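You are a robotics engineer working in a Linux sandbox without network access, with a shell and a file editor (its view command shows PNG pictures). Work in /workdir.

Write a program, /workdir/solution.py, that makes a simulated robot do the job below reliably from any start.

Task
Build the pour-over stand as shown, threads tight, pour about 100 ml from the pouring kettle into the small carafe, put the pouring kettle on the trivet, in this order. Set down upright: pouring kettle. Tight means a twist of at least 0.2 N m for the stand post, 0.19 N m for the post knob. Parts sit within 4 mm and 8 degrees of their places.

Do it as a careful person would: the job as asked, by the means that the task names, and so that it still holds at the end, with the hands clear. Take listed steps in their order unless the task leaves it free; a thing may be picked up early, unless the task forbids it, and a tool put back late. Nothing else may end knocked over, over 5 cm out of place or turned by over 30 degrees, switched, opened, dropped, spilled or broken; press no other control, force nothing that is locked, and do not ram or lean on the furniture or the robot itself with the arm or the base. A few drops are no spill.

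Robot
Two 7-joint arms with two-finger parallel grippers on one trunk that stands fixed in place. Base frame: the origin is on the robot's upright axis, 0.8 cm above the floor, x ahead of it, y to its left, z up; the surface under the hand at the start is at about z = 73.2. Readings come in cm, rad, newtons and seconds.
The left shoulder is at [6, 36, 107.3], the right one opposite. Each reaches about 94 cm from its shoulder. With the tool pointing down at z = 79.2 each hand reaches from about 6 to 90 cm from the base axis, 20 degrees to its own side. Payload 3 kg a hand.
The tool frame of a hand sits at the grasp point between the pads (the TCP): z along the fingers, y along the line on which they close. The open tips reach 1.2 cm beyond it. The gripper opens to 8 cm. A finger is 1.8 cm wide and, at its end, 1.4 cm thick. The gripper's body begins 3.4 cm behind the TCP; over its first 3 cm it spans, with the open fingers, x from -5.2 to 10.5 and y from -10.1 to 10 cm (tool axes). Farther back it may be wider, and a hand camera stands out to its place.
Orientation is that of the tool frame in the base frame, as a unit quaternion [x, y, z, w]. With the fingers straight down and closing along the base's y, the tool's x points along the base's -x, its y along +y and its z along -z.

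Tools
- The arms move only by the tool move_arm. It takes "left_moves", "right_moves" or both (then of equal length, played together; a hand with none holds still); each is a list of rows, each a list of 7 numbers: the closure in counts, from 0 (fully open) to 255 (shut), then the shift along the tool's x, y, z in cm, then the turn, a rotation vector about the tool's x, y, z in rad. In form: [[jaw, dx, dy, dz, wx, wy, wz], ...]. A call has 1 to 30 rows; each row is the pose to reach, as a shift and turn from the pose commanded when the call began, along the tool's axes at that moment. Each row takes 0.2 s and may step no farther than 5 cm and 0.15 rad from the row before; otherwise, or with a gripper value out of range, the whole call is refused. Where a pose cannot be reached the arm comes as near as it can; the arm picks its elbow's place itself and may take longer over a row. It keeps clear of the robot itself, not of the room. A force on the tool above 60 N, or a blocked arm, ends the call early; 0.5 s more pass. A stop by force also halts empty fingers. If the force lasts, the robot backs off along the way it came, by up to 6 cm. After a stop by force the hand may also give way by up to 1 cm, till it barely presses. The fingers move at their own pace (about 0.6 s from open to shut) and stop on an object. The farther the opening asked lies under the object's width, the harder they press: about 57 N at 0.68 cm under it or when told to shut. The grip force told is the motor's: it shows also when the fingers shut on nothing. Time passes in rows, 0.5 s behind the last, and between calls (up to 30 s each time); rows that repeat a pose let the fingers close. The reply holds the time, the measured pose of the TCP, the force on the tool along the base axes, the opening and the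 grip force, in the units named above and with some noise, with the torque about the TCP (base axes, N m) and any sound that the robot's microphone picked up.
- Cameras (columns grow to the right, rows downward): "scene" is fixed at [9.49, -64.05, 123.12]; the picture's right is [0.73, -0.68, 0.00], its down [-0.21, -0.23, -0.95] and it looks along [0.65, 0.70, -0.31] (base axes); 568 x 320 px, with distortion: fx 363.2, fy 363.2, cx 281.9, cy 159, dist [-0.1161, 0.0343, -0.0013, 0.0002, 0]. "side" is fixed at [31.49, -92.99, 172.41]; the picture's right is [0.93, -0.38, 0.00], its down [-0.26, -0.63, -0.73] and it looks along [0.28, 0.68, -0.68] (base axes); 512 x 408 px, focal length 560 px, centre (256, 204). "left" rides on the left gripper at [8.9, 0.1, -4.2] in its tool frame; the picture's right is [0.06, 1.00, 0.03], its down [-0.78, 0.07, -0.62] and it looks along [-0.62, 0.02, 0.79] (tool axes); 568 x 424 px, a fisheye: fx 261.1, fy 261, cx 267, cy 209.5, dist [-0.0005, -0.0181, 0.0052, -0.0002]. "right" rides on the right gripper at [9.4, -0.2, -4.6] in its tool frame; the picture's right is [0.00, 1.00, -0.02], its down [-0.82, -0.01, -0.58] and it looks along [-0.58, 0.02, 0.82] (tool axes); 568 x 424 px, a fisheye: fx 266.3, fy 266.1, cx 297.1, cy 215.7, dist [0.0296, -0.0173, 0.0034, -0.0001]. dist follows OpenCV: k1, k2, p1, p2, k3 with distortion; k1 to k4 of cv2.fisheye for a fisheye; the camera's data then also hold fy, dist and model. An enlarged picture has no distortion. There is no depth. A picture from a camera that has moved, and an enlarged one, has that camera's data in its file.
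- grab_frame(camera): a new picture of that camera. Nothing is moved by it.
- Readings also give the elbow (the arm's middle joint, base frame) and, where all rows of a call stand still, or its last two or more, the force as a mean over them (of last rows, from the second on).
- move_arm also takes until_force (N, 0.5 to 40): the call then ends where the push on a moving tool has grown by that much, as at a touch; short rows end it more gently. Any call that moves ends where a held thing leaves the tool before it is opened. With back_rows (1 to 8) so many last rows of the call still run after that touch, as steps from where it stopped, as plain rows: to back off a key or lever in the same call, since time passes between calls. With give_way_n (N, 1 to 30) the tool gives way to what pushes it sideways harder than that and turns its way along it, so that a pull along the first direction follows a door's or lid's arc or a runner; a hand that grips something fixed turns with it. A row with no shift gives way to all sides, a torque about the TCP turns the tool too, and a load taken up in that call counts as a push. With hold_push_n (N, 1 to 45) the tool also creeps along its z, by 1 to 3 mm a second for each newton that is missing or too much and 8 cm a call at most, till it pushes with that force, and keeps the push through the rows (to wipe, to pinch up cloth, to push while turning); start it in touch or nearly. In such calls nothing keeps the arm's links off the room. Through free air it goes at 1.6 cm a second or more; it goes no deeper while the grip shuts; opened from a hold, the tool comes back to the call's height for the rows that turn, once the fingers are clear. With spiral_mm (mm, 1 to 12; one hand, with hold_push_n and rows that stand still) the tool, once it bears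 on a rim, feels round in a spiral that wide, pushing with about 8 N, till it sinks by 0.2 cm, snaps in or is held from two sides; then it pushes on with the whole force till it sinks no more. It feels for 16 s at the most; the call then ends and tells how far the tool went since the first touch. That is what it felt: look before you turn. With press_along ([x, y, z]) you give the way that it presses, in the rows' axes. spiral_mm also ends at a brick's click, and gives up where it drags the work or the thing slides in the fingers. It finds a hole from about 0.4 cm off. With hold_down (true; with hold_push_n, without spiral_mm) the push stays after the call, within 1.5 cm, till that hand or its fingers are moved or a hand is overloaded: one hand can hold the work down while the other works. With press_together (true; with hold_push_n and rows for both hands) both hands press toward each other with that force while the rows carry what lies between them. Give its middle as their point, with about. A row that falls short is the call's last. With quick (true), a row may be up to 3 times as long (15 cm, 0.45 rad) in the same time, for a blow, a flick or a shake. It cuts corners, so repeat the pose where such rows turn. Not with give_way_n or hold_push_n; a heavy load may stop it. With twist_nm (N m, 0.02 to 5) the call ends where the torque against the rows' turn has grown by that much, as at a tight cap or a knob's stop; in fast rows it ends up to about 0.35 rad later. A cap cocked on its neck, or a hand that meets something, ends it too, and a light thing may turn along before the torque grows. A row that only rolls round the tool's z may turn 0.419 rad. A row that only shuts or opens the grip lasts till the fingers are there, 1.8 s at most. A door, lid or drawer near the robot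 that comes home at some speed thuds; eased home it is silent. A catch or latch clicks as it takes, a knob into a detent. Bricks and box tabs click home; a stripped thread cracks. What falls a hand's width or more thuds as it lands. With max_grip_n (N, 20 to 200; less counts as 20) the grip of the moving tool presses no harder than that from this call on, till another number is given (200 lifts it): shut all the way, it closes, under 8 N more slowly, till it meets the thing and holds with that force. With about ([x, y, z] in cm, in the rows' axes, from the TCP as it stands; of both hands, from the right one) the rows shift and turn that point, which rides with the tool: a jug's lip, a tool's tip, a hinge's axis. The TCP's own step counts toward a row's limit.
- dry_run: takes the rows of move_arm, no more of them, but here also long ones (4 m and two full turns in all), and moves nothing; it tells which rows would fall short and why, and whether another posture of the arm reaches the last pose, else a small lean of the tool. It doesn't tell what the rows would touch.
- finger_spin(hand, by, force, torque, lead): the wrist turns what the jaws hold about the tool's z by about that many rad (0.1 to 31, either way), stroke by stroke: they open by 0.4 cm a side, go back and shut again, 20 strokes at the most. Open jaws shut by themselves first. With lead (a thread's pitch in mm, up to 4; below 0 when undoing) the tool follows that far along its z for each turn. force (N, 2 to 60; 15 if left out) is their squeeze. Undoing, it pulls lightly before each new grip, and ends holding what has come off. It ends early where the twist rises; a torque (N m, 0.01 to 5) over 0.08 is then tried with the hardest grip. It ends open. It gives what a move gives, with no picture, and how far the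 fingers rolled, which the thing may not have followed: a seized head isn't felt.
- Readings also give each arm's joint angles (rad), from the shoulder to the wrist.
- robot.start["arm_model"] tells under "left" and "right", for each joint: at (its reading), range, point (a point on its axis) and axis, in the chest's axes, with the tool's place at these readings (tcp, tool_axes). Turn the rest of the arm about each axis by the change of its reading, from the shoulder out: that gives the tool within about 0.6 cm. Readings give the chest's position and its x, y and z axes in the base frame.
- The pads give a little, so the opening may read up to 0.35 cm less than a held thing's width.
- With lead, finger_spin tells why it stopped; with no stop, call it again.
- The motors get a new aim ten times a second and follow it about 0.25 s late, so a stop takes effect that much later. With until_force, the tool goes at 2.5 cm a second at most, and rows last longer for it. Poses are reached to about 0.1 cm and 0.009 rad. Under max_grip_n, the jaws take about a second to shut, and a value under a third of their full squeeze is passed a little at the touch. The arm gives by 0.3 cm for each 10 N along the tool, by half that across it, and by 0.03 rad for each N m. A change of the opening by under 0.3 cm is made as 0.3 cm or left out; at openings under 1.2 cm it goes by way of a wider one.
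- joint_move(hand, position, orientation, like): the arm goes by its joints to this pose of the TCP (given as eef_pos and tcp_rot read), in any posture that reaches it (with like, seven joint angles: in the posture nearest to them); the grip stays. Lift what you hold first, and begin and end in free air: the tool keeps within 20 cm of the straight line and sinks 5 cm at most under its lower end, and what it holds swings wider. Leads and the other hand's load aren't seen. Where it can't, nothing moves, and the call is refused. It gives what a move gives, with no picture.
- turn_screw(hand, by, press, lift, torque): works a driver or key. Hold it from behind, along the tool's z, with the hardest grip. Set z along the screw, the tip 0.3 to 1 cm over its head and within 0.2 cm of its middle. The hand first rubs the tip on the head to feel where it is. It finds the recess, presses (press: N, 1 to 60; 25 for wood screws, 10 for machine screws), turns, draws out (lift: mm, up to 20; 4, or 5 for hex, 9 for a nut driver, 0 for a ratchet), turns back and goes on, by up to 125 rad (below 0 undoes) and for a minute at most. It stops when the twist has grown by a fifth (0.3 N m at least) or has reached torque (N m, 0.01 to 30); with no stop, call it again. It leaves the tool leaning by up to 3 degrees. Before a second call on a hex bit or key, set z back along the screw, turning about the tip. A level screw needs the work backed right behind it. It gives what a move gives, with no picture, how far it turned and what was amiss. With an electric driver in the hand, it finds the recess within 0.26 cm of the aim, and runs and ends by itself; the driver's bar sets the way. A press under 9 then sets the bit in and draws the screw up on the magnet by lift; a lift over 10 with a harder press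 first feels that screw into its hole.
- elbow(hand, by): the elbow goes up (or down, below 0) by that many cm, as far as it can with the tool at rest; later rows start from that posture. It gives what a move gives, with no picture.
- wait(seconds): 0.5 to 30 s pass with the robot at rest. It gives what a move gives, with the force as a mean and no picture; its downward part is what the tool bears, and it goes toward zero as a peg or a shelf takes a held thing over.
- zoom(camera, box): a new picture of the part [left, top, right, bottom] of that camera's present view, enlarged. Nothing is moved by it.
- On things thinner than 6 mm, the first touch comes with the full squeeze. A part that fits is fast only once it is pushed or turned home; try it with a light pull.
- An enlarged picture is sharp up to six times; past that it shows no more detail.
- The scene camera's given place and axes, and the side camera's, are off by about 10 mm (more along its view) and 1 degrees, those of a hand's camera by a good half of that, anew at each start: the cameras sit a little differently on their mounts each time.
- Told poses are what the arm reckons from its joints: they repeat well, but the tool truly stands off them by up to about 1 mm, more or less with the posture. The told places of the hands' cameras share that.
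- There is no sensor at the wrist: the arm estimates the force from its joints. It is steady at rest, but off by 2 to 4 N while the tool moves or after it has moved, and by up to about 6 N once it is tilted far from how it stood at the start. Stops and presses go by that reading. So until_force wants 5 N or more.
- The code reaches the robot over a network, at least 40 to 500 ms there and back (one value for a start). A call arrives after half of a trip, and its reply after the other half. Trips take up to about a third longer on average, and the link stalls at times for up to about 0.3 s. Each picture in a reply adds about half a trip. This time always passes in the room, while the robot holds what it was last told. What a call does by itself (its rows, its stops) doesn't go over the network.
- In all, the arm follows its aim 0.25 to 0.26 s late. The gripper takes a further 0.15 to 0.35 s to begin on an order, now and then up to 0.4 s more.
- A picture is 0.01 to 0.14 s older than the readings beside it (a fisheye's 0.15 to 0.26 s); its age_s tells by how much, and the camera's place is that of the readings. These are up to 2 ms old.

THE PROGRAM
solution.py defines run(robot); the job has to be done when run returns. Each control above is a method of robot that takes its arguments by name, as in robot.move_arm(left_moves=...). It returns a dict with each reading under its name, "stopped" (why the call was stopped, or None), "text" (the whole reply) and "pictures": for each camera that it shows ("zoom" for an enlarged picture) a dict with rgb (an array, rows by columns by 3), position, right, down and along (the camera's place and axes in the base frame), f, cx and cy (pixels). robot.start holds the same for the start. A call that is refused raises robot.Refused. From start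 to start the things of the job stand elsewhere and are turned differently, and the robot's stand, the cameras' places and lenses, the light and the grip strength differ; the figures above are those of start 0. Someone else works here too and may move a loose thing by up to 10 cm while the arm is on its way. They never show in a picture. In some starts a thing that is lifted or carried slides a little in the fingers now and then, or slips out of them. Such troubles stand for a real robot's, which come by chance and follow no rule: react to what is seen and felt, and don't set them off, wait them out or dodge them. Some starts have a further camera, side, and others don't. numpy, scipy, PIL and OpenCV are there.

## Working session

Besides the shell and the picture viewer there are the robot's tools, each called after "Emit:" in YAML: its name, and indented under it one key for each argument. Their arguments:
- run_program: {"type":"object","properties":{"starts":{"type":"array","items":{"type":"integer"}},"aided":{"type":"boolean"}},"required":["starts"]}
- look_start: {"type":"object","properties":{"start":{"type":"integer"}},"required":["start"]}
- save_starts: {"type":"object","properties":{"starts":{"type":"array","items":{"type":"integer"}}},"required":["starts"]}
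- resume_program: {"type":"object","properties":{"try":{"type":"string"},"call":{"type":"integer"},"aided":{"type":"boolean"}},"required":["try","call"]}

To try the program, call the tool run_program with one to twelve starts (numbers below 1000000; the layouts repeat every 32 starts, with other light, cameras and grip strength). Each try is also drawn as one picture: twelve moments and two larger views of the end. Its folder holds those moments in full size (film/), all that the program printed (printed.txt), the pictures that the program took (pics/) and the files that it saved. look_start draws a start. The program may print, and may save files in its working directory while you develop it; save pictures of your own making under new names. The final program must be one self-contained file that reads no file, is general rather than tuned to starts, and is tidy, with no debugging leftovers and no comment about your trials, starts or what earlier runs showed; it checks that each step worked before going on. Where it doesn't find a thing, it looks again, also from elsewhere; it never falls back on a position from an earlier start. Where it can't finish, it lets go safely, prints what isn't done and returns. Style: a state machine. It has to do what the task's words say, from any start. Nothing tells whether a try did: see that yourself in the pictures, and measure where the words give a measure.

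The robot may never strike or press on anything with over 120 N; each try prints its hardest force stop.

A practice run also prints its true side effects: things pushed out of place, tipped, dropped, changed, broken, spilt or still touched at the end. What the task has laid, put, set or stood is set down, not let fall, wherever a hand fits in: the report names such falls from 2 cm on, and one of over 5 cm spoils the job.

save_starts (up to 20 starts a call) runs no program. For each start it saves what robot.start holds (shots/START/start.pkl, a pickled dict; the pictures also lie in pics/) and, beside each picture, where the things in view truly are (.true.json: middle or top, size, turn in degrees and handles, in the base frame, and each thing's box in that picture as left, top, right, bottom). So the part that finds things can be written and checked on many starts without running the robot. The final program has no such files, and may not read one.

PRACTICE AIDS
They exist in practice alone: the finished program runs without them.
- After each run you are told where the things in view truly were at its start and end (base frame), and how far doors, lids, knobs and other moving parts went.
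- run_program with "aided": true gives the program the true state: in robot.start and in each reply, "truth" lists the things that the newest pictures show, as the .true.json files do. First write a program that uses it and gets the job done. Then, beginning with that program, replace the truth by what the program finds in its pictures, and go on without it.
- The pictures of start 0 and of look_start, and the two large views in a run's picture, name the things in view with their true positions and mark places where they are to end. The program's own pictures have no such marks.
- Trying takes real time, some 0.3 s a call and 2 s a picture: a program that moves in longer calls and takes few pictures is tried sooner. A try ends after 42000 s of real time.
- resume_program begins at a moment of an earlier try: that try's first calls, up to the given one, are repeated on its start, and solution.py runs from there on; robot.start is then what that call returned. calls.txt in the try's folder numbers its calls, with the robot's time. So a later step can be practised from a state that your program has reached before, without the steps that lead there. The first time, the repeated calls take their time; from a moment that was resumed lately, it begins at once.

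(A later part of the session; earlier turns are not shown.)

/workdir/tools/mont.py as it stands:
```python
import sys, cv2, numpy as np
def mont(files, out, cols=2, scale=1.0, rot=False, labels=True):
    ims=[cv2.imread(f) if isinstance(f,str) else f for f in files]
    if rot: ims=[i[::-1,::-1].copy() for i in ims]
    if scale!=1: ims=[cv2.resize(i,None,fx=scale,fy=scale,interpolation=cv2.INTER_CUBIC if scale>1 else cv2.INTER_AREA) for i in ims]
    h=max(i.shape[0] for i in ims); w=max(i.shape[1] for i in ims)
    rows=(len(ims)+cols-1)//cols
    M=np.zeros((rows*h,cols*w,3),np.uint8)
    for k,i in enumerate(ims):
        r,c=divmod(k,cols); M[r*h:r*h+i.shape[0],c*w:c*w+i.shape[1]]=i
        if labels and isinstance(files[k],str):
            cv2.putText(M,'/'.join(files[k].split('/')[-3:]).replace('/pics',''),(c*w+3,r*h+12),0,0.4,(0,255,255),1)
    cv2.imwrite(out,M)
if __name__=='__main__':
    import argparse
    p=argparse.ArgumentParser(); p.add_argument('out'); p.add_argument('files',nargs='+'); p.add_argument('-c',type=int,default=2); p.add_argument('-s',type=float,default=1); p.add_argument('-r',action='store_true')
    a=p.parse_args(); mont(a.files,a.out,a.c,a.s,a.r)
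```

```bash
cd /workdir && grep -v "twist\|stroke\|measure p[0-9]* base" runs/087_start324/log.txt | cut -c1-150 | head -70; grep -n -B8 -A14 "Trouble" runs/083_start1127/log.txt | cut -c1-200 | head -80
```

```text
SEARCH ['post'] left  call 166 t 354.2 cpu 1 cost 0.0
    search p1 post merit=[1.43 1.43 1.43]
    search p1 knob merit=[1.47 1.13 1.13]
SEARCH ['post'] left  call 174 t 365.4 cpu 5 cost 0.8
PLAN ['post'] left  call 174 t 365.4 cpu 5 cost 0.8
PICK ['post'] left via call 174 t 365.4 cpu 6 cost 1.4
    measure p4 post by=[-0.15 -0.03  0.18] like=1.45 err=[ 0.04 -0.1  -0.13]
    measure p5 post by=[-0.01 -0.06  0.04] like=1.43 err=[ 0.05 -0.12 -0.1 ]
SWIVEL ['post'] left via call 184 t 385.9 cpu 7 cost 1.4
RELEASE ['post'] left via call 187 t 394.2 cpu 7 cost 1.4
SEARCH ['post'] left via call 189 t 399.5 cpu 7 cost 1.4
    search p7 post merit=[1.34 1.34 1.34]
SEARCH ['post'] left via call 197 t 413.5 cpu 10 cost 0.9
PLAN ['post'] left via call 197 t 413.5 cpu 10 cost 0.9
PICK ['post'] left via call 197 t 413.5 cpu 20 cost 11.7
    measure p10 post by=[-0.14 -0.03 -0.01] like=1.4 err=[-0.08 -0.17 -0.18]
    measure p11 post by=[-0.02  0.02  0.05] like=1.39 err=[-0.1  -0.16 -0.11]
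LIFT ['post'] left via call 208 t 443.8 cpu 22 cost 11.7
    hold p12 post by=[-0.    0.   -0.02] rot=[ 0.   -0.45 -0.04] like=1.34 err=[-0.03 -0.12 -0.04]
CARRY ['post'] left via call 210 t 446.5 cpu 22 cost 11.7
AIM ['post'] left via call 216 t 460.2 cpu 24 cost 4.1
    hold p13 post by=[0.   0.   0.02] rot=[-0.    0.04  0.03] like=1.39 err=[ 0.09 -0.09 -0.06]
    around p14 knob like=0.31
    around p15 knob like=0.29
Trouble in AIM: the knob has been moved
RECOVER ['post'] left via call 219 t 460.2 cpu 24 cost 4.1
SEARCH ['post'] left via call 219 t 460.2 cpu 24 cost 4.1
    search p17 knob merit=[1.5  1.35 1.34]
SEARCH ['post'] left via call 228 t 476.6 cpu 26 cost 1.9
PLAN ['post'] left via call 228 t 476.6 cpu 26 cost 1.9
    hold p18 post by=[0.   0.   0.01] rot=[-0.    0.08  0.06] like=1.42 err=[ 0.2  -0.1  -0.06]
CARRY ['post'] left via call 229 t 476.6 cpu 26 cost 1.9
AIM ['post'] left via call 234 t 487.2 cpu 26 cost 3.7
    hold p19 post by=[-0.  0. -0.] rot=[-0.   -0.04  0.02] like=1.41 err=[ 0.09 -0.15 -0.09]
    hold p22 post by=[-0.    0.    0.01] rot=[-0.    0.05  0.02] like=1.41 err=[ 0.19 -0.11 -0.06]
    aim p22 miss=[-0.02 -0.02]
SEAT ['post'] left via call 239 t 492.0 cpu 27 cost 3.7
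    seat p22 high=-0.06
RELEASE ['post'] left via call 240 t 497.7 cpu 27 cost 3.7
SEARCH ['post'] left via call 242 t 502.6 cpu 27 cost 3.7
PLAN ['post'] left via call 242 t 502.6 cpu 27 cost 3.7
PICK ['post'] left  call 242 t 502.6 cpu 30 cost 1.9
    measure p25 post by=[-0.15  0.01 -0.  ] like=1.35 err=[-0.02 -0.06 -0.07]
    measure p26 post by=[ 0.02 -0.01 -0.  ] like=1.35 err=[-0.   -0.07 -0.07]
LIFT ['post'] left  call 257 t 530.2 cpu 31 cost 1.9
    hold p27 post by=[-0.   -0.    0.01] rot=[0.17 0.04 0.01] like=1.36 err=[ 0.01 -0.08 -0.04]
CARRY ['post'] left  call 259 t 532.9 cpu 32 cost 1.9
AIM ['post'] left  call 261 t 536.6 cpu 32 cost 1.0
    hold p28 post by=[-0.    0.    0.01] rot=[ 0.03 -0.21  0.01] like=1.38 err=[ 0.05 -0.05 -0.11]
    hold p32 post by=[-0.    0.    0.01] rot=[ 0.   -0.07  0.  ] like=1.39 err=[ 0.03 -0.04 -0.06]
    aim p32 miss=[ 0.06 -0.04]
    hold p33 post by=[0.   0.   0.01] rot=[-0.   -0.02  0.  ] like=1.41 err=[-0.02 -0.11 -0.13]
    aim p33 miss=[ 0.02 -0.01]
SEAT ['post'] left  call 269 t 544.6 cpu 33 cost 1.0
    seat p33 high=-0.03
SCREW ['post'] left  call 270 t 549.5 cpu 33 cost 1.0
    axis p33 far=0.06 angle=0.01
    screw p55 to_go=-0.1 vain=1
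RELEASE ['post'] left  call 385 t 781.2 cpu 36 cost 1.0
CHECK ['post'] left  call 387 t 786.0 cpu 36 cost 1.0
    check p56 post off=[ 0.06  0.06 -0.  ] rot=[ 0.07  0.02 -0.  ] like=1.35 err=[ 0.07 -0.04 -0.07]
All done; the carafe holds about 0 ml.
poured 0 cpu 37
67-RELEASE ['post'] left via call 118 t 216.1 cpu 48 cost 0.9
68-SEARCH ['post'] left via call 120 t 220.8 cpu 48 cost 0.9
69-PLAN ['post'] left via call 120 t 220.8 cpu 48 cost 0.9
70-PICK ['post'] left via call 120 t 220.8 cpu 55 cost 18.7
71-    around p49 dripper like=1.08
72-    around p49 post like=0.99
73-    measure p50 post by=[-0.05  0.18 -0.62] like=1.4 err=[ 0.12 -0.12 -0.12]
74-    measure p51 post by=[-0.06  0.01 -0.13] like=1.49 err=[ 0.05 -0.11 -0.17]
75:Trouble in PICK: the hand met something on its way to the post
76-RECOVER ['post'] left via call 130 t 243.0 cpu 56 cost 18.7
77-SEARCH ['post'] left via call 132 t 247.5 cpu 56 cost 18.7
78-    search p53 post merit=[1.32 1.31 1.3 ]
79-SEARCH ['post'] left via call 141 t 260.5 cpu 59 cost 0.9
80-PLAN ['post'] left via call 141 t 260.5 cpu 59 cost 0.9
81-PICK ['post'] left via call 141 t 260.5 cpu 65 cost 19.3
82-    around p55 post like=0.95
83-    measure p56 post by=[ 0.03 -0.19 -0.2 ] like=1.34 err=[ 0.06 -0.12 -0.17]
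84-    measure p57 post by=[-0.01  0.05  0.03] like=1.42 err=[ 0.04 -0.08 -0.16]
85-LIFT ['post'] left via call 151 t 284.7 cpu 66 cost 19.3
86-    hold p58 post by=[ 0.   -0.    0.01] rot=[ 0.   -0.16  0.04] like=1.48 err=[ 0.02 -0.11 -0.21]
87-CARRY ['post'] left via call 153 t 287.3 cpu 66 cost 19.3
88-AIM ['post'] left via call 155 t 290.4 cpu 67 cost 1.0
89-    hold p59 post by=[ 0.   -0.    0.01] rot=[0.01 0.09 0.02] like=1.49 err=[ 0.07 -0.03 -0.17]
--
94-RELEASE ['post'] left via call 161 t 300.6 cpu 67 cost 1.0
95-SEARCH ['post'] left via call 163 t 305.4 cpu 67 cost 1.0
96-PLAN ['post'] left via call 163 t 305.4 cpu 67 cost 1.0
97-PICK ['post'] left via call 163 t 305.4 cpu 74 cost 12.1
98-    around p63 post like=0.82
99-    around p64 dripper like=1.08
100-    around p64 post like=0.56
101-    around p65 post like=0.78
102:Trouble in PICK: the post has been moved
103-RECOVER ['post'] left via call 171 t 320.2 cpu 75 cost 12.1
104-SEARCH ['post'] left via call 172 t 322.8 cpu 75 cost 12.1
105-    search p67 post merit=[1.34 1.34 1.34]
106-SEARCH ['post'] left via call 181 t 335.4 cpu 78 cost 0.8
107-PLAN ['post'] left via call 181 t 335.4 cpu 78 cost 0.8
108-PICK ['post'] left via call 181 t 335.4 cpu 84 cost 12.3
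109-    measure p69 post by=[ 0.14 -0.17 -0.15] like=1.44 err=[ 0.3  -0.18 -0.22]
110-    measure p70 post by=[-0.07 -0.02  0.09] like=1.47 err=[ 0.23 -0.19 -0.18]
111-LIFT ['post'] left via call 190 t 358.7 cpu 85 cost 12.3
112-    hold p71 post by=[ 0.01 -0.   -0.05] rot=[ 0.   -0.11 -0.17] like=1.4 err=[ 0.26 -0.1  -0.13]
113-CARRY ['post'] left via call 192 t 361.3 cpu 85 cost 12.3
114-AIM ['post'] left via call 197 t 372.1 cpu 86 cost 2.3
115-    hold p72 post by=[ 0.01 -0.   -0.04] rot=[ 0.   -0.14 -0.05] like=1.44 err=[ 0.07 -0.02 -0.21]
116-    hold p74 post by=[ 0.01 -0.   -0.01] rot=[ 0.   -0.   -0.02] like=1.44 err=[ 0.15  0.   -0.22]
```

```bash
cd /workdir/tools && cat calls.py | head -30; cat rl.py | head -40; sed -n 52,67p ../runs/083_start1127/log.txt | cut -c1-160
```

```text
"""calls.py RUN first last [full]"""
import sys; sys.path.insert(0,'/workdir/tools')
from sol import *
import glob
run=os.path.basename(glob.glob('/workdir/runs/'+sys.argv[1]+('' if 'start' in sys.argv[1] else '*'))[0]); a,b=int(sys.argv[2]),int(sys.argv[3]); n=0
for r in records(run):
    if r[0]=='snap': n=r[3]
    if r[0]=='call':
        n+=1
        if a<=n<=b:
            name,k,q=r[1:]
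            s='left' if 'left' in str(k.get('hand',''))+str(list(k))+str(k.get('camera')) else 'right'
            if 'L' in sys.argv: s='left'
            if 'R' in sys.argv: s='right'
            if 'full' in sys.argv: print(n,name,{x:y for x,y in k.items() if 'moves' not in x},q['text']); continue
            print(n,name,s[0],*[f'{x}={y}' for x,y in k.items() if x in('by','torque','until_force','twist_nm','max_grip_n','spiral_mm')],'t',q.get('time_s'),*[q.get(f'{s}_{x}') for x in ('eef_pos','force','torque','finger_gap')],(q.get('stopped') or '')[:40])
"""helpers on recorded runs"""
import sys,glob; sys.path.insert(0,'/workdir/tools')
from sol import *
from mont import mont
def rundir(a): return os.path.basename(sorted(glob.glob('/workdir/runs/'+(a.replace(':','_start') if ':' in a else a+'*')))[0])
class Fake:
    Refused=KeyError
    def __init__(s,st): s.start=st
SH={}
def job_at(run,call=None,state=None,step=None):
    """the Job as it was at the (last) snapshot with this call no., or the first with that state/step"""
    snap=None
    for r in records(rundir(run)):
        if r[0]=='start': st=r[1]
        if r[0]=='snap' and (call is None or r[3]==call) and state in (None,r[2]['state']) and step in (None,*r[2]['job']['todo'][:1]):
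            snap=r
            if state or step: break
    job=D.job=Job(Fake(st)); job.scene.shapes=SH.setdefault('s',job.scene.shapes); restore(job,snap[2]); return job
def pics(run,idx=None):
    Q={}
    for r in records(rundir(run)):
        if r[0]=='start': CH={s:Chain(r[1],s) for s in ('left','right')}; Q={s:r[1][s+'_joint angles'] for s in CH}
        if r[0]=='call': Q={s:r[3].get(s+'_joint angles',Q[s]) for s in CH}
        if r[0]=='pic' and (idx is None or r[3] in idx):
            shot=dict(r[1],rgb=cv2.imdecode(r[1]['rgb'],1)); m=r[2]
            c=Camera.__new__(Camera); c.shot,c.told,c.mount=shot,m['told'],m['mount']
            o='left' if m['side']=='right' else 'right'; p=Picture(shot,c,m['gap'],CH[o].bulk(np.array([Q[o]]))); p.Q=Q; p.meta,p.idx=m,r[3]; yield p
def draw(p,pts,im,col=(255,0,255)):
    for u in p.project(pts):
        if np.all(abs(u)<2000): cv2.circle(im,tuple(int(round(v*8)) for v in u),4,col,-1,cv2.LINE_AA,3)
def overlay(p,items=None,plain=False):
    im=p.shot['rgb'][...,::-1].copy(); m=p.meta; S=SH.setdefault('s',None) or SH.update(s=build_shapes()) or SH['s']
    if items is None: items=list(m['poses'].items())+([(m['held'],m['tool']@m['hold'])] if m['held'] else [])
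    for n,at in items*(not plain):
        X=apply(at,S[n].contour(apply(inverse(at),p.eye))[0]); draw(p,X[p.shows(X)],im)
    cv2.putText(im,'p%d %s'%(p.idx,m['state']),(5,22),0,.7,(0,255,255),2); return im
if __name__=='__main__':
    # rl.py RUN i,j,k cols scale [plain]
    idx=[int(v) for v in sys.argv[2].split(',')]
    mont([overlay(p,plain='plain' in sys.argv) for p in pics(sys.argv[1],idx)],'/workdir/tmp/a.png',int(sys.argv[3]),float(sys.argv[4]))
    measure p38 base by=[-0.07  0.05  0.  ] like=1.51 err=[ 0.04 -0.03  0.01]
    check p38 carafe off=[-0.04 -0.1   0.17] rot=[-0.45  0.11 -0.  ] like=1.72 err=[ 0.05 -0.04  0.01]
PLAN ['post'] left  call 94 t 169.4 cpu 41 cost 0.8
PICK ['post'] left via call 94 t 169.4 cpu 44 cost 11.3
    measure p41 dripper by=[-0.09 -0.04  0.  ] like=1.44 err=[ 0.11 -0.01 -0.08]
    measure p42 dripper by=[0.02 0.01 0.  ] like=1.37 err=[ 0.13  0.   -0.08]
LIFT ['post'] left via call 105 t 189.9 cpu 45 cost 11.3
    hold p43 dripper by=[0.   0.   0.02] rot=[ 0.07 -0.44  0.16] like=1.37 err=[ 0.12  0.06 -0.15]
CARRY ['post'] left via call 107 t 192.5 cpu 45 cost 11.3
AIM ['post'] left via call 111 t 203.1 cpu 47 cost 0.9
    hold p44 dripper by=[-0. -0.  0.] rot=[ 0.11 -0.16 -0.01] like=1.37 err=[-0.12 -0.18 -0.08]
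    hold p47 dripper by=[-0.    0.    0.01] rot=[ 0.05 -0.03 -0.05] like=1.37 err=[-0.12 -0.13 -0.1 ]
    aim p47 miss=[-0.01  0.01]
SEAT ['post'] left via call 116 t 206.3 cpu 48 cost 0.9
    seat p47 high=0.07
RELEASE ['post'] left via call 118 t 216.1 cpu 48 cost 0.9
```

```bash
cd /workdir/tools && python calls.py 083_start1127 126 133; python rl.py 083:1127 49,50,51,52,56,57 3 0.8
```

```text
126 grab_frame r t None None None None None 
127 zoom l t None None None None None 
128 move_arm l until_force=8 t 239.6 [73.88, 32.96, 79.92] [-1.5, -1.2, 0.5] [0.06, -0.23, 0.01] 3.56 
129 zoom l t None None None None None 
130 move_arm l until_force=8 t 243.0 [74.3, 33.61, 76.72] [-0.9, -1.4, 1.1] [0.04, -0.22, -0.07] 3.56 stopped in row 10 (left hand): the force
131 move_arm l max_grip_n=200 t 243.9 [74.3, 33.61, 76.72] [-0.8, -1.4, 1.4] [0.05, -0.23, -0.07] 3.56 
132 move_arm l t 247.5 [73.12, 32.17, 83.75] [-0.2, -0.3, 1.0] [-0.29, -0.06, -0.2] 3.56 
133 move_arm l max_grip_n=200 t 249.3 [73.1, 32.18, 83.72] [0.4, -0.7, 1.2] [-0.2, -0.07, -0.12] 8.01 
```

View /workdir/tmp/a.png

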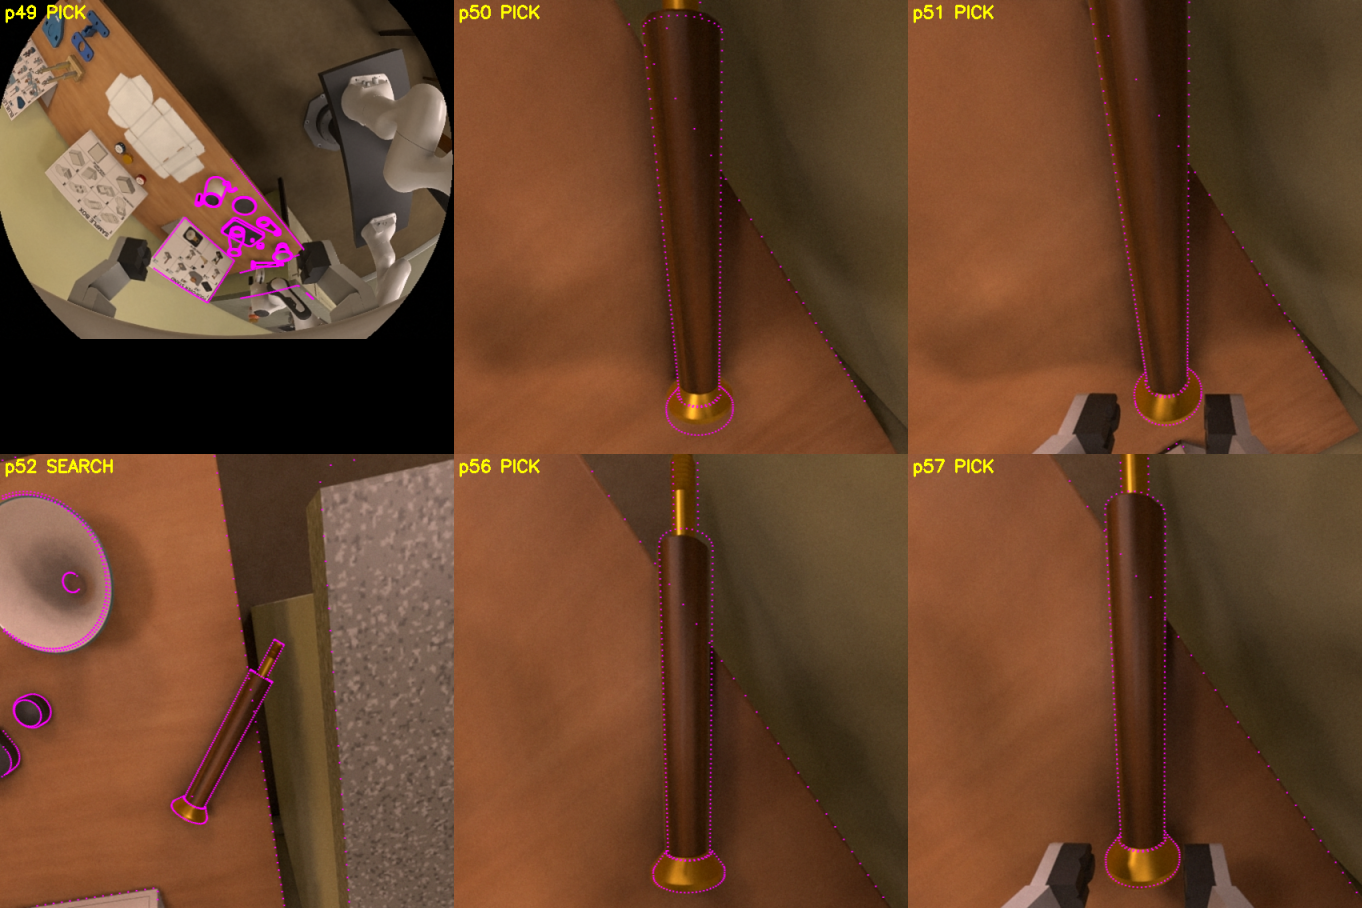

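```bash
cd /workdir; grep -n -B12 -A16 "brass arm is not" runs/083_start1039/log.txt | cut -c1-190; grep -n -B10 -A12 "Trouble" runs/083_start1013/log.txt | cut -c1-170
```

```text
232-    measure p121 base by=[ 0.05 -0.02 -0.  ] like=1.49 err=[ 0.1  -0.05 -0.12]
233-    measure p121 post by=[-0.07  0.03 -0.  ] like=1.4 err=[ 0.05 -0.03 -0.07]
234-    hold p122 brass arm by=[-0.   -0.    0.01] rot=[ 0.02 -0.01  0.04] like=1.45 err=[-0.04 -0.07 -0.09]
235-    aim p122 miss=[ 0.04 -0.01]
236-SEAT ['brass arm'] left  call 355 t 651.7 cpu 88 cost 2.0
237-    hold p123 brass arm by=[-0. -0.  0.] rot=[ 0.02 -0.09 -0.01] like=1.43 err=[ 0.02 -0.01 -0.06]
238-    seat p123 high=2.85
239-    spiral p123 high=-0.15
240-RELEASE ['brass arm'] left  call 358 t 676.2 cpu 88 cost 2.0
241-CHECK ['brass arm'] left  call 360 t 681.8 cpu 88 cost 2.0
242-    measure p124 base by=[-0.3  -0.07 -0.  ] like=1.48 err=[ 0.02  0.   -0.12]
243-    check p124 brass arm off=[-0.05  0.06 -0.01] rot=[0.7  2.99 4.64] like=1.46 err=[ 0.   -0.09 -0.01]
244:Trouble in CHECK: the brass arm is not in its place
245-RECOVER ['brass arm'] left  call 361 t 681.8 cpu 89 cost 2.0
246-SEARCH ['brass arm'] left  call 362 t 683.5 cpu 89 cost 2.0
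247-    search p126 brass arm merit=[1.47 1.46 1.46]
248-SEARCH ['brass arm'] left  call 370 t 693.9 cpu 92 cost 0.9
249-PLAN ['brass arm'] left  call 370 t 693.9 cpu 92 cost 0.9
250-PICK ['brass arm'] left  call 370 t 693.9 cpu 93 cost 2.2
251-    measure p129 brass arm by=[-0.03  0.01 -0.  ] like=1.42 err=[ 0.02 -0.06 -0.14]
252-    measure p130 brass arm by=[-0.06  0.01 -0.  ] like=1.4 err=[-0.01 -0.05 -0.14]
253-LIFT ['brass arm'] left  call 380 t 713.8 cpu 93 cost 2.2
254-    hold p131 brass arm by=[ 0.  -0.  -0.1] rot=[-0.19 -0.95 -0.03] like=1.42 err=[-0.06  0.02 -0.16]
255-CARRY ['brass arm'] left  call 382 t 716.4 cpu 93 cost 2.2
256-AIM ['brass arm'] left  call 385 t 720.9 cpu 94 cost 0.8
257-    hold p132 brass arm by=[ 0. -0. -0.] rot=[-0.01 -0.33 -0.18] like=1.43 err=[-0.06 -0.01 -0.15]
258-    measure p135 base by=[-0.02  0.07 -0.  ] like=1.5 err=[-0.    0.07 -0.12]
259-    measure p135 post by=[-0.02  0.01 -0.  ] like=1.44 err=[ 0.03  0.01 -0.07]
260-    hold p136 brass arm by=[-0. -0.  0.] rot=[-0.    0.02  0.07] like=1.44 err=[-0.06 -0.02 -0.07]
251-    stroke p128 turned=3.6 dz=0.14 off=[ 0.    0.12 -0.16] force=[-9.  -0.9 15.2] gap=2.53
252-    measure p129 base by=[ 0.01  0.01 -0.  ] like=1.47 err=[-0.03 -0.1  -0.14]
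253-    twist p129 withstood=False drag=-0.11 to_go=4.02
254-    stroke p129 turned=3.59 dz=0.18 off=[ 0.    0.09 -0.12] force=[-5.3 -0.9 15.9] gap=2.53
255-    measure p130 base by=[ 0.02  0.   -0.  ] like=1.48 err=[-0.01 -0.1  -0.14]
256-    twist p130 withstood=False drag=0.12 to_go=0.43
257-    stroke p130 turned=3.59 dz=0.17 off=[-0.02  0.1  -0.19] force=[-7.6 -0.7 17.1] gap=2.53
258-    measure p131 base by=[ 0.5   0.74 -0.  ] like=1.38 wide=True err=[ 0.59  0.63 -0.14]
259-    twist p131 withstood=True drag=-12.28 to_go=-0.92
260-    measure p132 base by=[-0.25 -0.27  0.  ] like=0.54 err=[ 0.35  0.36 -0.14]
261:Trouble in SCREW: the base is not where it was
262-RECOVER ['knob'] right  call 452 t 760.1 cpu 85 cost 5.0
263-SEARCH ['knob'] right  call 455 t 768.2 cpu 85 cost 5.0
264-    search p134 base merit=[1.37 1.15 0.76]
265-    search p134 knob merit=[1.47 0.7 ]
266-SEARCH ['knob'] right  call 468 t 790.3 cpu 92 cost 0.8
267-PLAN ['knob'] right  call 468 t 790.3 cpu 92 cost 0.8
268-PICK ['knob'] right  call 468 t 790.3 cpu 94 cost 3.2
269-    measure p137 knob by=[-0.01  0.07  0.04] like=1.47 err=[ 0.04 -0.   -0.05]
270-    measure p138 knob by=[ 0.02  0.01 -0.01] like=1.45 err=[ 0.06  0.01 -0.07]
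271-SCREW ['knob'] right  call 478 t 806.5 cpu 94 cost 3.2
272-    axis p138 far=0.05 angle=0.01
273-    measure p139 base by=[-0.02 -0.02 -0.  ] like=1.49 err=[ 0.06  0.01 -0.14]
```

```bash
cd /workdir && cat src/f_scene.py
```

```text
from e_kinematics import *


# ---------------------------------------------------------------- where things are

LYING = {"post": shift(-9, 0, 1.9) @ turn(y=np.radians(93)), "dripper": shift(-3.3, 0, 2.07) @ turn(y=np.radians(70)),
         "carafe": shift(-6, 0, 3.7) @ turn(y=np.radians(95)), "knob": shift(-1, 0, 1.35) @ turn(y=np.pi / 2)}
FURNITURE = {"counter": ((8, 4.1, -80), (70, 200, 16.9)), "its handles": ((5.5, 8.5, -80), (8, 200, 13)),
             "things on it": ((36, 4.9, 0), (70, 200, 60)), "wall cabinet": ((31, 3, 60), (70, 200, 200))}
ROUGH_TABLE = 73.8
AHEAD = np.array([(5, -105, ROUGH_TABLE), (115, 105, ROUGH_TABLE)])
TABLE_SPOTS = np.mgrid[2:38, -70:-2, 0:1].reshape(3, -1).T
LOOSE = ["kettle", "trivet", "dripper", "brass arm", "post", "cork pad", "carafe", "knob"]


def wedge_distance(points, right_end, left_end):
    """Distance from a leaflet that leans back from its front edge at x = 0."""
    x, y, z = np.moveaxis(points, -1, 0)
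    return np.max([0.47 * z - 0.88 * x, z - 26.5, right_end - y, y - left_end], 0)


class Scene:
    """The poses of the room and of the things that rest in it."""

    def __init__(self):
        self.shapes, self.poses, self.built = build_shapes(), {}, ["base"]
        self.clutter = np.zeros((0, 3))

    @property
    def table(self):
        return self.poses["room"][2, 3]

    def solids(self, *but):
        return [(self.shapes[name], at) for name, at in self.poses.items()
                if name not in but and isinstance(self.shapes[name], Shape)]

    def move(self, name, at):
        """Sets a thing's pose; all that is built goes along with a part of the stand."""
        for other in self.built if name in self.built else ():
            if other != name:
                self.poses[other] = at @ inverse(self.poses[name]) @ self.poses[other]
        self.poses[name] = at

    def seat(self, name):
        return self.poses[PARTS[name].parent] @ PARTS[name].seat

    def add_to_stand(self, name):
        if name != "kettle":
            self.poses[name], self.built = self.seat(name), list(dict.fromkeys([*self.built, name]))

    def headroom(self, points):
        """How far points are over the table or, down to a little under its top, beyond its edges."""
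        x, y, z = np.moveaxis(apply(inverse(self.poses["room"]), points), -1, 0)
        return np.clip(np.maximum(-x, y) - 0.7, z, z + 12)

    def clearance(self, middles, radii, but=(), depth=40):
        """For each set of balls (sets, balls, 3), the least distance from the furniture and the things, up to 5 cm.
        Beside the leaflet, the table counts as free to this depth."""
        room = apply(inverse(self.poses["room"]), middles)
        beside_leaflet = apply(inverse(self.poses["room"]) @ self.poses["leaflet"], [0, -21, 0])[1]
        least = np.min([*(box_distance(room, *box) for box in FURNITURE.values()), 68 - room[..., 0],
                        wedge_distance(room - [depth, 0, 0], -200, beside_leaflet),
                        wedge_distance(apply(inverse(self.poses["leaflet"]), middles), -21, 21)], 0)
        least = np.minimum((least - radii).min(1) - 0.5, 5)
        low, high = middles.min(1), middles.max(1)
        for shape, at in self.solids(*but):
            near = box_distance(apply(at, shape.middle), low, high) < shape.radius + np.max(radii) + least
            gaps = shape.distance(apply(inverse(at), middles[near])) - radii
            least[near] = np.minimum(least[near], gaps.min(1))
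        return least

    def free_places(self, name):
        """Poses on the bare table in which a thing can be put down for a while: (places, turns, 4, 4)."""
        spots = apply(self.poses["room"], np.mgrid[4:32:1.5, -70:-6:1.5, 0:1].reshape(3, -1).T)
        room = np.minimum(apply(inverse(self.poses["room"]), spots)[:, 0] + 3, 11)
        room = np.minimum(room, -2 - apply(inverse(self.poses["room"]), spots)[:, 1])
        for points in [apply(at, other.hull) for other, at in self.solids(name)] + [self.clutter]:
            room = np.minimum(room, norm(spots[:, None, :2] - points[:, :2]).min(1, initial=11))
        merit, chosen = np.where(room > 3.5, room - 0.1 * norm(spots[:, :2] - [56, 0]), -np.inf), []
        while len(chosen) < 6 and np.isfinite(merit.max()):
            chosen.append(spots[merit.argmax()])
            merit[norm(spots - chosen[-1]) < 10] = -np.inf
        spots, is_round = pose(np.reshape(chosen, (-1, 1, 3))), PARTS[name].round
        rests = all_round(1 if is_round else 12) @ shift(-self.shapes[name].middle[0])
        if name == "post" and abs(self.poses.get(name, LYING[name])[2, 2]) < 0.5:
            rests = np.concatenate([rests, all_round(16) @ LYING[name]])
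        poses = (spots @ rests).reshape(-1, 4, 4)
        return poses[[self.stands_free(name, at) for at in poses], None] @ all_round(12 if is_round else 1)

    def stands_free(self, name, at):
        """Whether the thing would be clear of all others, with its foot on the bare table."""
        hull = apply(at, self.shapes[name].hull)
        foot = hull[hull[:, 2] < self.table + 0.8]
        return (norm(foot[:, None, :2] - self.clutter[:, :2]).min(initial=9) > 1
                and self.clearance(hull[None], 0, [name])[0] > 1.5
                and np.all(apply(inverse(self.poses["room"]), foot)[:, :2] * [1, -1] > 1))

    def foreseen(self, name):
        """The scene as it will be when it is this thing's turn."""
        later = self.without()
        for other in list(PARTS)[:list(PARTS).index(name)]:
            later.poses[other] = later.seat(other)
        later.built = ["base", *list(PARTS)[:list(PARTS).index(name)]]
        return later

    def without(self, *names):
        scene = copy(self)
        scene.poses = {name: at for name, at in self.poses.items() if name not in names}
        return scene

    def note_clutter(self, pictures):
        """Marks where the table is covered by something that is no thing of the job."""
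        spots = apply(self.poses["room"], np.mgrid[1.5:38, -80:-1.5, 0:1].reshape(3, -1).T)
        votes = np.zeros(len(spots))
        for picture in pictures:
            seen = in_sight(picture, spots, self.solids()) & (self.clearance(spots[:, None], 0) > 1.5)
            if seen.any():
                votes[seen] += 0.4 - picture.tones(spots[seen])[:, WARM]
        self.clutter = spots[votes > 0.5]

    def overlaps(self, name, at, but):
        points = apply(at, self.shapes[name].hull)
        return np.mean(self.clearance(points[:, None], 0, [*but, *self.built * (name in self.built)], 68) < 0.25) > 0.1

    def is_seated(self, name):
        """Whether a thing is in its place, or on its thread over it."""
        off, middle = inverse(self.seat(name)) @ self.poses[name], self.shapes[name].middle * UP
        aside, leeway = apply(off, middle) - middle, {"kettle": 0.8, "dripper": 0.7, "carafe": 0.55}.get(name, 0.45)
        return bool(norm(aside[:2]) < leeway and abs(aside[2]) < PARTS[name].thread + 0.5
                    and off[2, 2] > np.cos(0.045 if name == "carafe" else 0.12)
                    and (name != "brass arm" or abs(yaw_of(off)) < 0.06))

    def likeness(self, name, at, pictures, covers):
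        """How well the pictures bear the pose out, with 1 for just well enough; None if it is out of sight."""
        shares = support(self.shapes[name], at, pictures, covers)
        if shares is None:
            return None
        return shares[0] / 0.45 if name == "carafe" else shares[0] * ramp(shares[1], -0.5, 0.3) / 0.66

    def refit(self, name, at, pictures, covers, reaches=(0.8, 0.4, 0.2, 0.12)):
        """A resting thing's pose, made to fit the pictures."""
        lying = abs(at[2, 2]) < 0.9
        turns = lying or name in ("base", "kettle") or (name == "brass arm" and name not in self.built)
        axes = frame(apply(at, self.shapes[name].middle), UP, at[:3, 2 if lying else 0])
        on_thread = name in ("post", "knob") and name not in self.built and at[2, 3] > self.table + 1
        freedom = (2, 2, 0.3 * (lying or on_thread), 0, 0.05 * lying, 0.2 * turns)
        at = fit(self.shapes[name], at, pictures, freedom, covers, axes, reaches)
        if lying and name == "post":  # neither end can lie in the table
            foot, top = np.maximum(apply(at, [0 * UP, POST_SHOULDER * UP]), [-np.inf, -np.inf, self.table + 0.95])
            return frame(foot, top - foot, at[:3, 0])
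        return at

    def refit_held(self, name, hold, picture, far=False):
        """The likeness of a thing between the fingers, and how it sits there after a small or a far slide or turn."""
        shape, tool = self.shapes[name], picture.tool
        if far:
            pivot, swing = np.meshgrid(np.arange(-1.2, 1.2, 0.07),
                                       [0] if PARTS[name].round else np.linspace(-0.4, 0.4, 11))
            holds = turn(y=pivot.ravel()) @ turn(*np.outer(hold[:3, 2], swing)) @ hold
            slides = np.mgrid[-2:2:0.3, 0:1, -2:2:0.3].reshape(3, -1).T @ tool[:3, :3].T
            starts = likeliest(shape, tool @ holds, slides, [picture], 8)
        else:
            starts = [*shift(z=[0, -0.35, -0.7, -1.1, 0.4]) @ tool @ hold,
                      *tool @ turn(y=[-0.25, -0.1, 0.1, 0.25]) @ hold, *tool @ shift(x=[-0.5, 0.5]) @ hold]
        poses = [fit(shape, start, [picture], (0.1, 0.03, 0.2, 0.01, 0.04, 0.03), (), tool, (0.3, 0.15, 0.08))
                 for start in starts]
        merit = [(self.likeness(name, at, [picture], ()) or 0) * (1 - 0.03 * min(np.sqrt(k), 3))
                 for k, at in enumerate(poses)]
        seen = inverse(tool) @ poses[np.argmax(merit)]
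        if name == "carafe" and unit(place(picture.camera.mount)) @ hold[:3, 2] > 0.9:
            seen = seen @ shift(z=(inverse(seen) @ hold)[2, 3])  # seen from its end, glass doesn't show its distance
        return max(merit), seen

    def moved(self, pictures, covers=()):
        """The loose things that should be in plain sight in the pictures, but are not where they were seen."""
        names = []
        for name in (name for name in LOOSE if name in self.poses and name not in self.built):
            hull, hiding = apply(self.poses[name], self.shapes[name].hull), [*self.solids(name), *covers]
            showing = [picture for picture in pictures if in_sight(picture, hull, hiding).mean() > 0.7]
            at = self.refit(name, self.poses[name], showing, hiding, (0.5, 0.25))
            likeness = self.likeness(name, at, showing, hiding)
            if (likeness or 2) < 1.1: dev("around", name=name, like=likeness)  # DEV
            if likeness is not None and likeness < 0.8:
                names.append(name)
        return names

    def on_table(self, name, sweep, covers):
        """Poses in which the swept pictures may show the thing resting on the table."""
        shape, pictures, turns = self.shapes[name], sweep.pictures, np.arange(60) * np.pi / 30
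        starts = sweep.find(shape, np.eye(4), turns if name in ("base", "kettle", "brass arm") else np.zeros(1), 6)
        if name in LYING:
            lying = [self.refit(name, at, pictures, covers) for at in sweep.find(shape, LYING[name], turns, 8)]
            lying.sort(key=lambda at: self.likeness(name, at, pictures, covers) or 0)
            offsets = np.mgrid[-0.7:0.8:0.7, -0.9:1:0.3, -4:4.1:0.5].reshape(3, -1).T
            for at in lying[-2:]:
                turned = at @ pose(shape.middle) @ turn(x=np.linspace(-0.15, 0.15, 9)) @ pose(-shape.middle)
                starts += [at, *likeliest(shape, turned, offsets @ at[:3, :3].T, pictures, 3)]
        return [self.refit(name, at, pictures, covers) for at in starts]

    def propped(self, name, sweep, covers, but):
        """Poses in which the swept pictures may show the thing lying wholly or partly on another, flat one."""
        shape, found = self.shapes[name], []
        for rest, height in product([np.eye(4)] + [LYING.get(name)] * (name in LYING), (TRIVET_TOP, BASE_TOP)):
            turns = 1 if PARTS[name].round and rest[2, 2] > 0.9 else 48
            for start in sweep.find(shape, shift(z=height) @ rest, np.arange(turns) * np.pi / 24, 3):
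                middle = pose(apply(start, shape.middle))
                leaning = middle @ turn(*np.mgrid[-0.3:0.31:0.15, -0.3:0.31:0.15].reshape(2, -1)) @ inverse(middle)
                offsets = np.mgrid[-0.6:0.7:0.3, -0.6:0.7:0.3, -0.6:0.7:0.3].reshape(3, -1).T
                found += [fit(shape, at, sweep.pictures, (1, 1, 1, 0.1, 0.1, 0.1), covers, reaches=(0.4, 0.2, 0.12))
                          for at in [start, *likeliest(shape, leaning @ start, offsets, sweep.pictures, 2)]]
        return [at for at in found if self.clearance(apply(at, shape.hull)[None], 0, but)[0] < 0.4
                and apply(at, shape.hull)[:, 2].min() > self.table - 0.3
                and not self.overlaps(name, shift(z=0.7) @ at, but)]

    def near_seat(self, name, pictures, covers):
        """Poses in which the pictures may show the thing at its seat, or stuck on the way there."""
        shape, part = self.shapes[name], PARTS[name]
        starts = [*shift(z=[0, part.thread + part.entry]) @ self.seat(name)]
        if name == "brass arm":
            swing, droop = np.mgrid[-3.1:3.1:0.06, 0.04:0.3:0.1].reshape(2, -1)
            heights = np.outer(np.arange(0, 3, 0.4), UP)
            starts += [*likeliest(shape, starts[0] @ turn(z=swing) @ turn(y=droop), heights, pictures, 5)]
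        return [fit(shape, at, pictures, (0.5, 0.5, 0.5, 0.1, 0.1, 0.2 * (not part.round)), covers) for at in starts]

    def search(self, names, pictures, middle, span, least=1.15):
        """Looks for the things within the span of a point and at their seats. Gives those that it doesn't find."""
        for picture in pictures:
            picture.gauge(apply(self.poses["room"], TABLE_SPOTS))
        sweep, missing = Sweep(pictures, middle - span, middle + span, self.table), list(names)
        for name in names:
            covers = self.solids(*(other for other in missing if other != "base" or name == "base"))
            found = [at for at in self.on_table(name, sweep, covers) if not self.overlaps(name, at, missing)]
            if name in PARTS and PARTS[name].parent in self.built:
                found += self.near_seat(name, pictures, covers)
            merit = [self.likeness(name, at, pictures, covers) or 0 for at in found]
            if name in PARTS and name in self.poses and max(merit, default=0) < 1.3:
                for at in self.propped(name, sweep, covers, missing):
                    found.append(at)
                    merit.append((self.likeness(name, at, pictures, covers) or 0) - 0.08)
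            dev("search", name=name, merit=sorted(merit)[:-4:-1])  # DEV
            if max(merit, default=0) >= least:
                self.move(name, found[np.argmax(merit)])
                missing.remove(name)
                hull = apply(self.poses[name], self.shapes[name].hull)
                self.clutter = self.clutter[norm(self.clutter[:, None, :2] - hull[:, :2]).min(1) > 1.5]
        return missing

    def roughly(self, name, poses, pictures, least):
        """The best fit from among the poses, to pictures that need not yet agree with each other."""
        shape, merit, reaches = self.shapes[name], [], (1.8, 0.9, 0.5, 0.3)
        poses = [fit(shape, at, pictures, (3, 3, 1, 0, 0, 0.15), reaches=reaches) for at in poses]
        for at in poses:
            seen = [picture.shows(apply(at, shape.hull)).mean() for picture in pictures]
            own = [fit(shape, at, [picture], (1, 1, 1, 0.01, 0.01, 0.01), reaches=reaches) for picture in pictures]
            likeness = [self.likeness(name, its, [picture], ()) or 0 for its, picture in zip(own, pictures)]
            merit.append(np.dot(seen, likeness) / max(sum(seen), 1))
        dev("room", name=name, merit=merit)  # DEV
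        if max(merit) < least:
            raise Trouble(f"the {name} was not found")
        return poses[np.argmax(merit)]

    def find_room(self, pictures, least):
        """Finds the table's corner anywhere ahead of the robot, the base on the table and the leaflet behind it."""

        def swept(name, area, yaws):
            for picture in pictures:
                picture.gauge(area)
            sweep = Sweep(pictures, area.min(0) - 15, area.max(0) + 15, ROUGH_TABLE, 0.8, 1.1)
            return sweep.find(self.shapes[name], np.eye(4), yaws, 8)

        room = self.roughly("room", swept("room", AHEAD, np.arange(-1.4, 1.4, 0.035)), pictures, least + 0.2)
        bases = swept("base", apply(room, TABLE_SPOTS), np.arange(48) * np.pi / 24)
        base = self.roughly("base", bases, pictures, least)
        behind, aside, yaw = np.mgrid[6:32, -20:21, -0.6:0.61:0.05].reshape(3, -1)
        tries = pose(place(base), room[:3, :3]) @ shift(behind, aside) @ turn(z=yaw)
        points, tangents, _ = (v[::3] for v in self.shapes["leaflet"].edges)
        points, tangents = apply(tries, points), apply(pose(rotation=tries[:, :3, :3]), tangents)
        score = sum((picture.edginess(points, tangents, 1.1) * picture.shows(points)).sum(1) for picture in pictures)
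        leaflet = self.roughly("leaflet", tries[np.argsort(-score)[:4]], pictures, least)
        self.poses = {"base": base, "room": room, "leaflet": leaflet}

    def refit_room(self, pictures):
        for name in ("room", "leaflet"):
            self.poses[name][2, 3] = self.poses["base"][2, 3]
            self.poses[name] = fit(self.shapes[name], self.poses[name], pictures, (1, 1, 0, 0, 0, 0.03),
                                   reaches=(2, 1, 0.5))
```

```bash
cd /workdir && sed -n 18,125p runs/083_start1039/log.txt | grep -v "measure p[0-9]* base\|^SEARCH\|^PLAN\|^RECOVER" | cut -c1-150
```

```text
    measure p18 cork pad by=[-0.07  0.02  0.  ] like=1.11 err=[ 0.05  0.01 -0.12]
    measure p19 cork pad by=[-0.35 -0.31  0.  ] like=0.06 err=[ 2.4  -5.29 -0.12]
Trouble in PICK: the cork pad is not where it was
    search p21 cork pad merit=[1.38 0.74 0.59]
PICK ['cork pad'] left  call 57 t 103.3 cpu 36 cost 2.1
    measure p24 cork pad by=[ 0.01 -0.08 -0.  ] like=1.24 err=[ 0.02 -0.04 -0.12]
    measure p25 cork pad by=[-0.07  0.04  0.  ] like=1.12 err=[-0.05  0.01 -0.12]
LIFT ['cork pad'] left  call 67 t 123.5 cpu 36 cost 2.1
    hold p26 cork pad by=[ 0.01 -0.    0.01] rot=[ 0.   -0.31  0.01] like=1.27 err=[ 0.04  0.01 -0.04]
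CARRY ['cork pad'] left  call 69 t 126.1 cpu 37 cost 2.1
    ! joint_move  stopped (left hand): the held thing left the tool; the commanded pose is now the measured one {'heard': 'thud'}
Trouble in CARRY: the left hand did not arrive: stopped (left hand): the held thing left the tool; the commanded pose is now the measured one
    search p28 cork pad merit=[1.09 0.83 0.26]
    search p29 cork pad merit=[0.93 0.84 0.21]
    search p30 cork pad merit=[1.17 1.04 0.41]
PICK ['cork pad'] left  call 89 t 166.3 cpu 44 cost 5.7
    measure p32 cork pad by=[-0.19  0.    0.  ] like=1.02 err=[ 0.27 -0.24 -0.55]
    measure p33 cork pad by=[ 0.16 -0.04 -0.  ] like=0.95 err=[ 0.43 -0.28 -0.55]
LIFT ['cork pad'] left  call 98 t 184.1 cpu 44 cost 5.7
    hold p35 cork pad by=[-0.2   0.   -0.23] rot=[ 0.03  3.21 -0.08] like=1.15 err=[ 0.41 -0.44 -0.32]
CARRY ['cork pad'] left  call 101 t 186.8 cpu 45 cost 5.7
AIM ['cork pad'] left  call 103 t 191.9 cpu 45 cost 0.9
    hold p36 cork pad by=[ 0.    0.   -0.02] rot=[ 0.02 -0.18 -0.06] like=1.1 err=[ 0.12 -0.6  -0.2 ]
    hold p39 cork pad by=[0.01 0.   0.  ] rot=[ 0.04 -0.07 -0.12] like=1.11 err=[ 0.15 -0.58 -0.24]
    aim p39 miss=[0.03 0.04]
SEAT ['cork pad'] left  call 108 t 196.2 cpu 46 cost 0.9
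    hold p40 cork pad by=[0.01 0.   0.  ] rot=[ 0.03  0.02 -0.09] like=1.12 err=[ 0.08 -0.57 -0.22]
    seat p40 high=0.3
    spiral p40 high=0.29
RELEASE ['cork pad'] left  call 111 t 219.0 cpu 46 cost 0.9
CHECK ['cork pad'] left  call 113 t 224.6 cpu 46 cost 0.9
    check p41 cork pad off=[-0.15  0.54  0.  ] rot=[ 0.   -0.01 -0.  ] like=1.45 err=[ 0.   -0.12 -0.42]
Trouble in CHECK: the cork pad is not in its place
    search p43 cork pad merit=[1.48 1.42 0.3 ]
PICK ['cork pad'] left  call 125 t 240.7 cpu 50 cost 3.9
    measure p44 cork pad by=[ 0.12 -0.05 -0.  ] like=1.06 err=[ 0.1  -0.01 -0.13]
    measure p45 cork pad by=[ 0.06 -0.06 -0.  ] like=0.93 err=[ 0.15 -0.07 -0.13]
LIFT ['cork pad'] left  call 133 t 258.1 cpu 51 cost 3.9
    hold p47 cork pad by=[-1.05  0.    1.7 ] rot=[ 0.01 44.57 -0.03] like=1.01 err=[ 0.62 -0.17 -1.24]
CARRY ['cork pad'] left  call 136 t 260.8 cpu 52 cost 3.9
Trouble in CARRY: no free way was found for the left arm
    hold p48 cork pad by=[-0.    0.    0.01] rot=[-0.   -0.22 -0.07] like=1.0 err=[ 0.63 -0.17 -1.25]
CARRY ['cork pad'] left  call 137 t 260.8 cpu 52 cost 3.9
Trouble in CARRY: no free way was found for the left arm
    hold p49 cork pad by=[-0.    0.    0.01] rot=[-0.   -0.11 -0.05] like=1.0 err=[ 0.64 -0.18 -1.25]
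CARRY ['cork pad'] left  call 138 t 260.8 cpu 52 cost 3.9
Trouble in CARRY: no free way was found for the left arm
    hold p51 cork pad by=[-2.01 -0.01  0.63] rot=[  0.02 -33.02   0.18] like=1.11 err=[ 3.75 -1.37 -0.55]
CARRY ['cork pad'] left via call 140 t 260.8 cpu 53 cost 3.9
AIM ['cork pad'] left via call 144 t 273.3 cpu 54 cost 1.0
    hold p53 cork pad by=[ 1.59  0.   -1.68] rot=[-0.01 32.01  0.02] like=1.1 err=[ 0.7  -0.19 -1.04]
Trouble in AIM: the cork pad has turned in the fingers
    hold p55 cork pad by=[ 1.6   0.   -0.55] rot=[  0.   -36.91   0.08] like=1.17 err=[ 0.22 -0.06 -0.21]
CARRY ['cork pad'] left via call 148 t 273.3 cpu 56 cost 1.0
AIM ['cork pad'] left via call 150 t 279.4 cpu 56 cost 0.8
    hold p56 cork pad by=[-0.   -0.   -0.02] rot=[-0.02 -0.09  0.09] like=1.01 err=[ 0.17 -0.02 -0.27]
    hold p57 cork pad by=[-0.   -0.   -0.01] rot=[-0.01  0.03  0.05] like=1.02 err=[ 0.23 -0.07 -0.27]
    aim p57 miss=[ 0.02 -0.03]
SEAT ['cork pad'] left via call 153 t 282.9 cpu 57 cost 0.8
    seat p57 high=0.08
RELEASE ['cork pad'] left via call 154 t 287.9 cpu 57 cost 0.8
PICK ['cork pad'] left  call 156 t 292.6 cpu 59 cost 2.1
    measure p58 cork pad by=[-0.08  0.01  0.  ] like=1.21 err=[ 0.03 -0.03 -0.12]
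    measure p59 cork pad by=[-0.02 -0.02 -0.  ] like=1.27 err=[ 0.01 -0.05 -0.12]
LIFT ['cork pad'] left  call 164 t 307.2 cpu 59 cost 2.1
    hold p60 cork pad by=[-0.02 -0.   -0.  ] rot=[ 0.02  0.07 -0.04] like=1.28 err=[ 0.02 -0.01 -0.01]
CARRY ['cork pad'] left  call 166 t 309.8 cpu 59 cost 2.1
AIM ['cork pad'] left  call 169 t 316.0 cpu 61 cost 0.8
    hold p61 cork pad by=[-0.01 -0.    0.  ] rot=[ 0.03  0.43 -0.06] like=1.36 err=[ 0.03  0.08 -0.11]
    hold p63 cork pad by=[-0.01  0.    0.01] rot=[ 0.    0.22 -0.01] like=1.32 err=[ 0.06  0.01 -0.05]
    aim p63 miss=[ 0.04 -0.07]
    hold p64 cork pad by=[-0.01  0.    0.  ] rot=[ 0.    0.04 -0.01] like=1.31 err=[ 0.07  0.07 -0.06]
    aim p64 miss=[-0.04  0.  ]
SEAT ['cork pad'] left  call 175 t 322.2 cpu 62 cost 0.8
    seat p64 high=-0.02
RELEASE ['cork pad'] left  call 176 t 327.1 cpu 62 cost 0.8
CHECK ['cork pad'] left  call 178 t 331.9 cpu 62 cost 0.8
    check p65 cork pad off=[-0.08 -0.01  0.  ] rot=[0.03 0.02 0.  ] like=1.38 err=[ 0.03  0.02 -0.12]
```

```bash
cd /workdir/tools && python rl.py 083:1039 33,34,36,45,46,48,54,56,60 3 0.7
```

```text
(no output)
```

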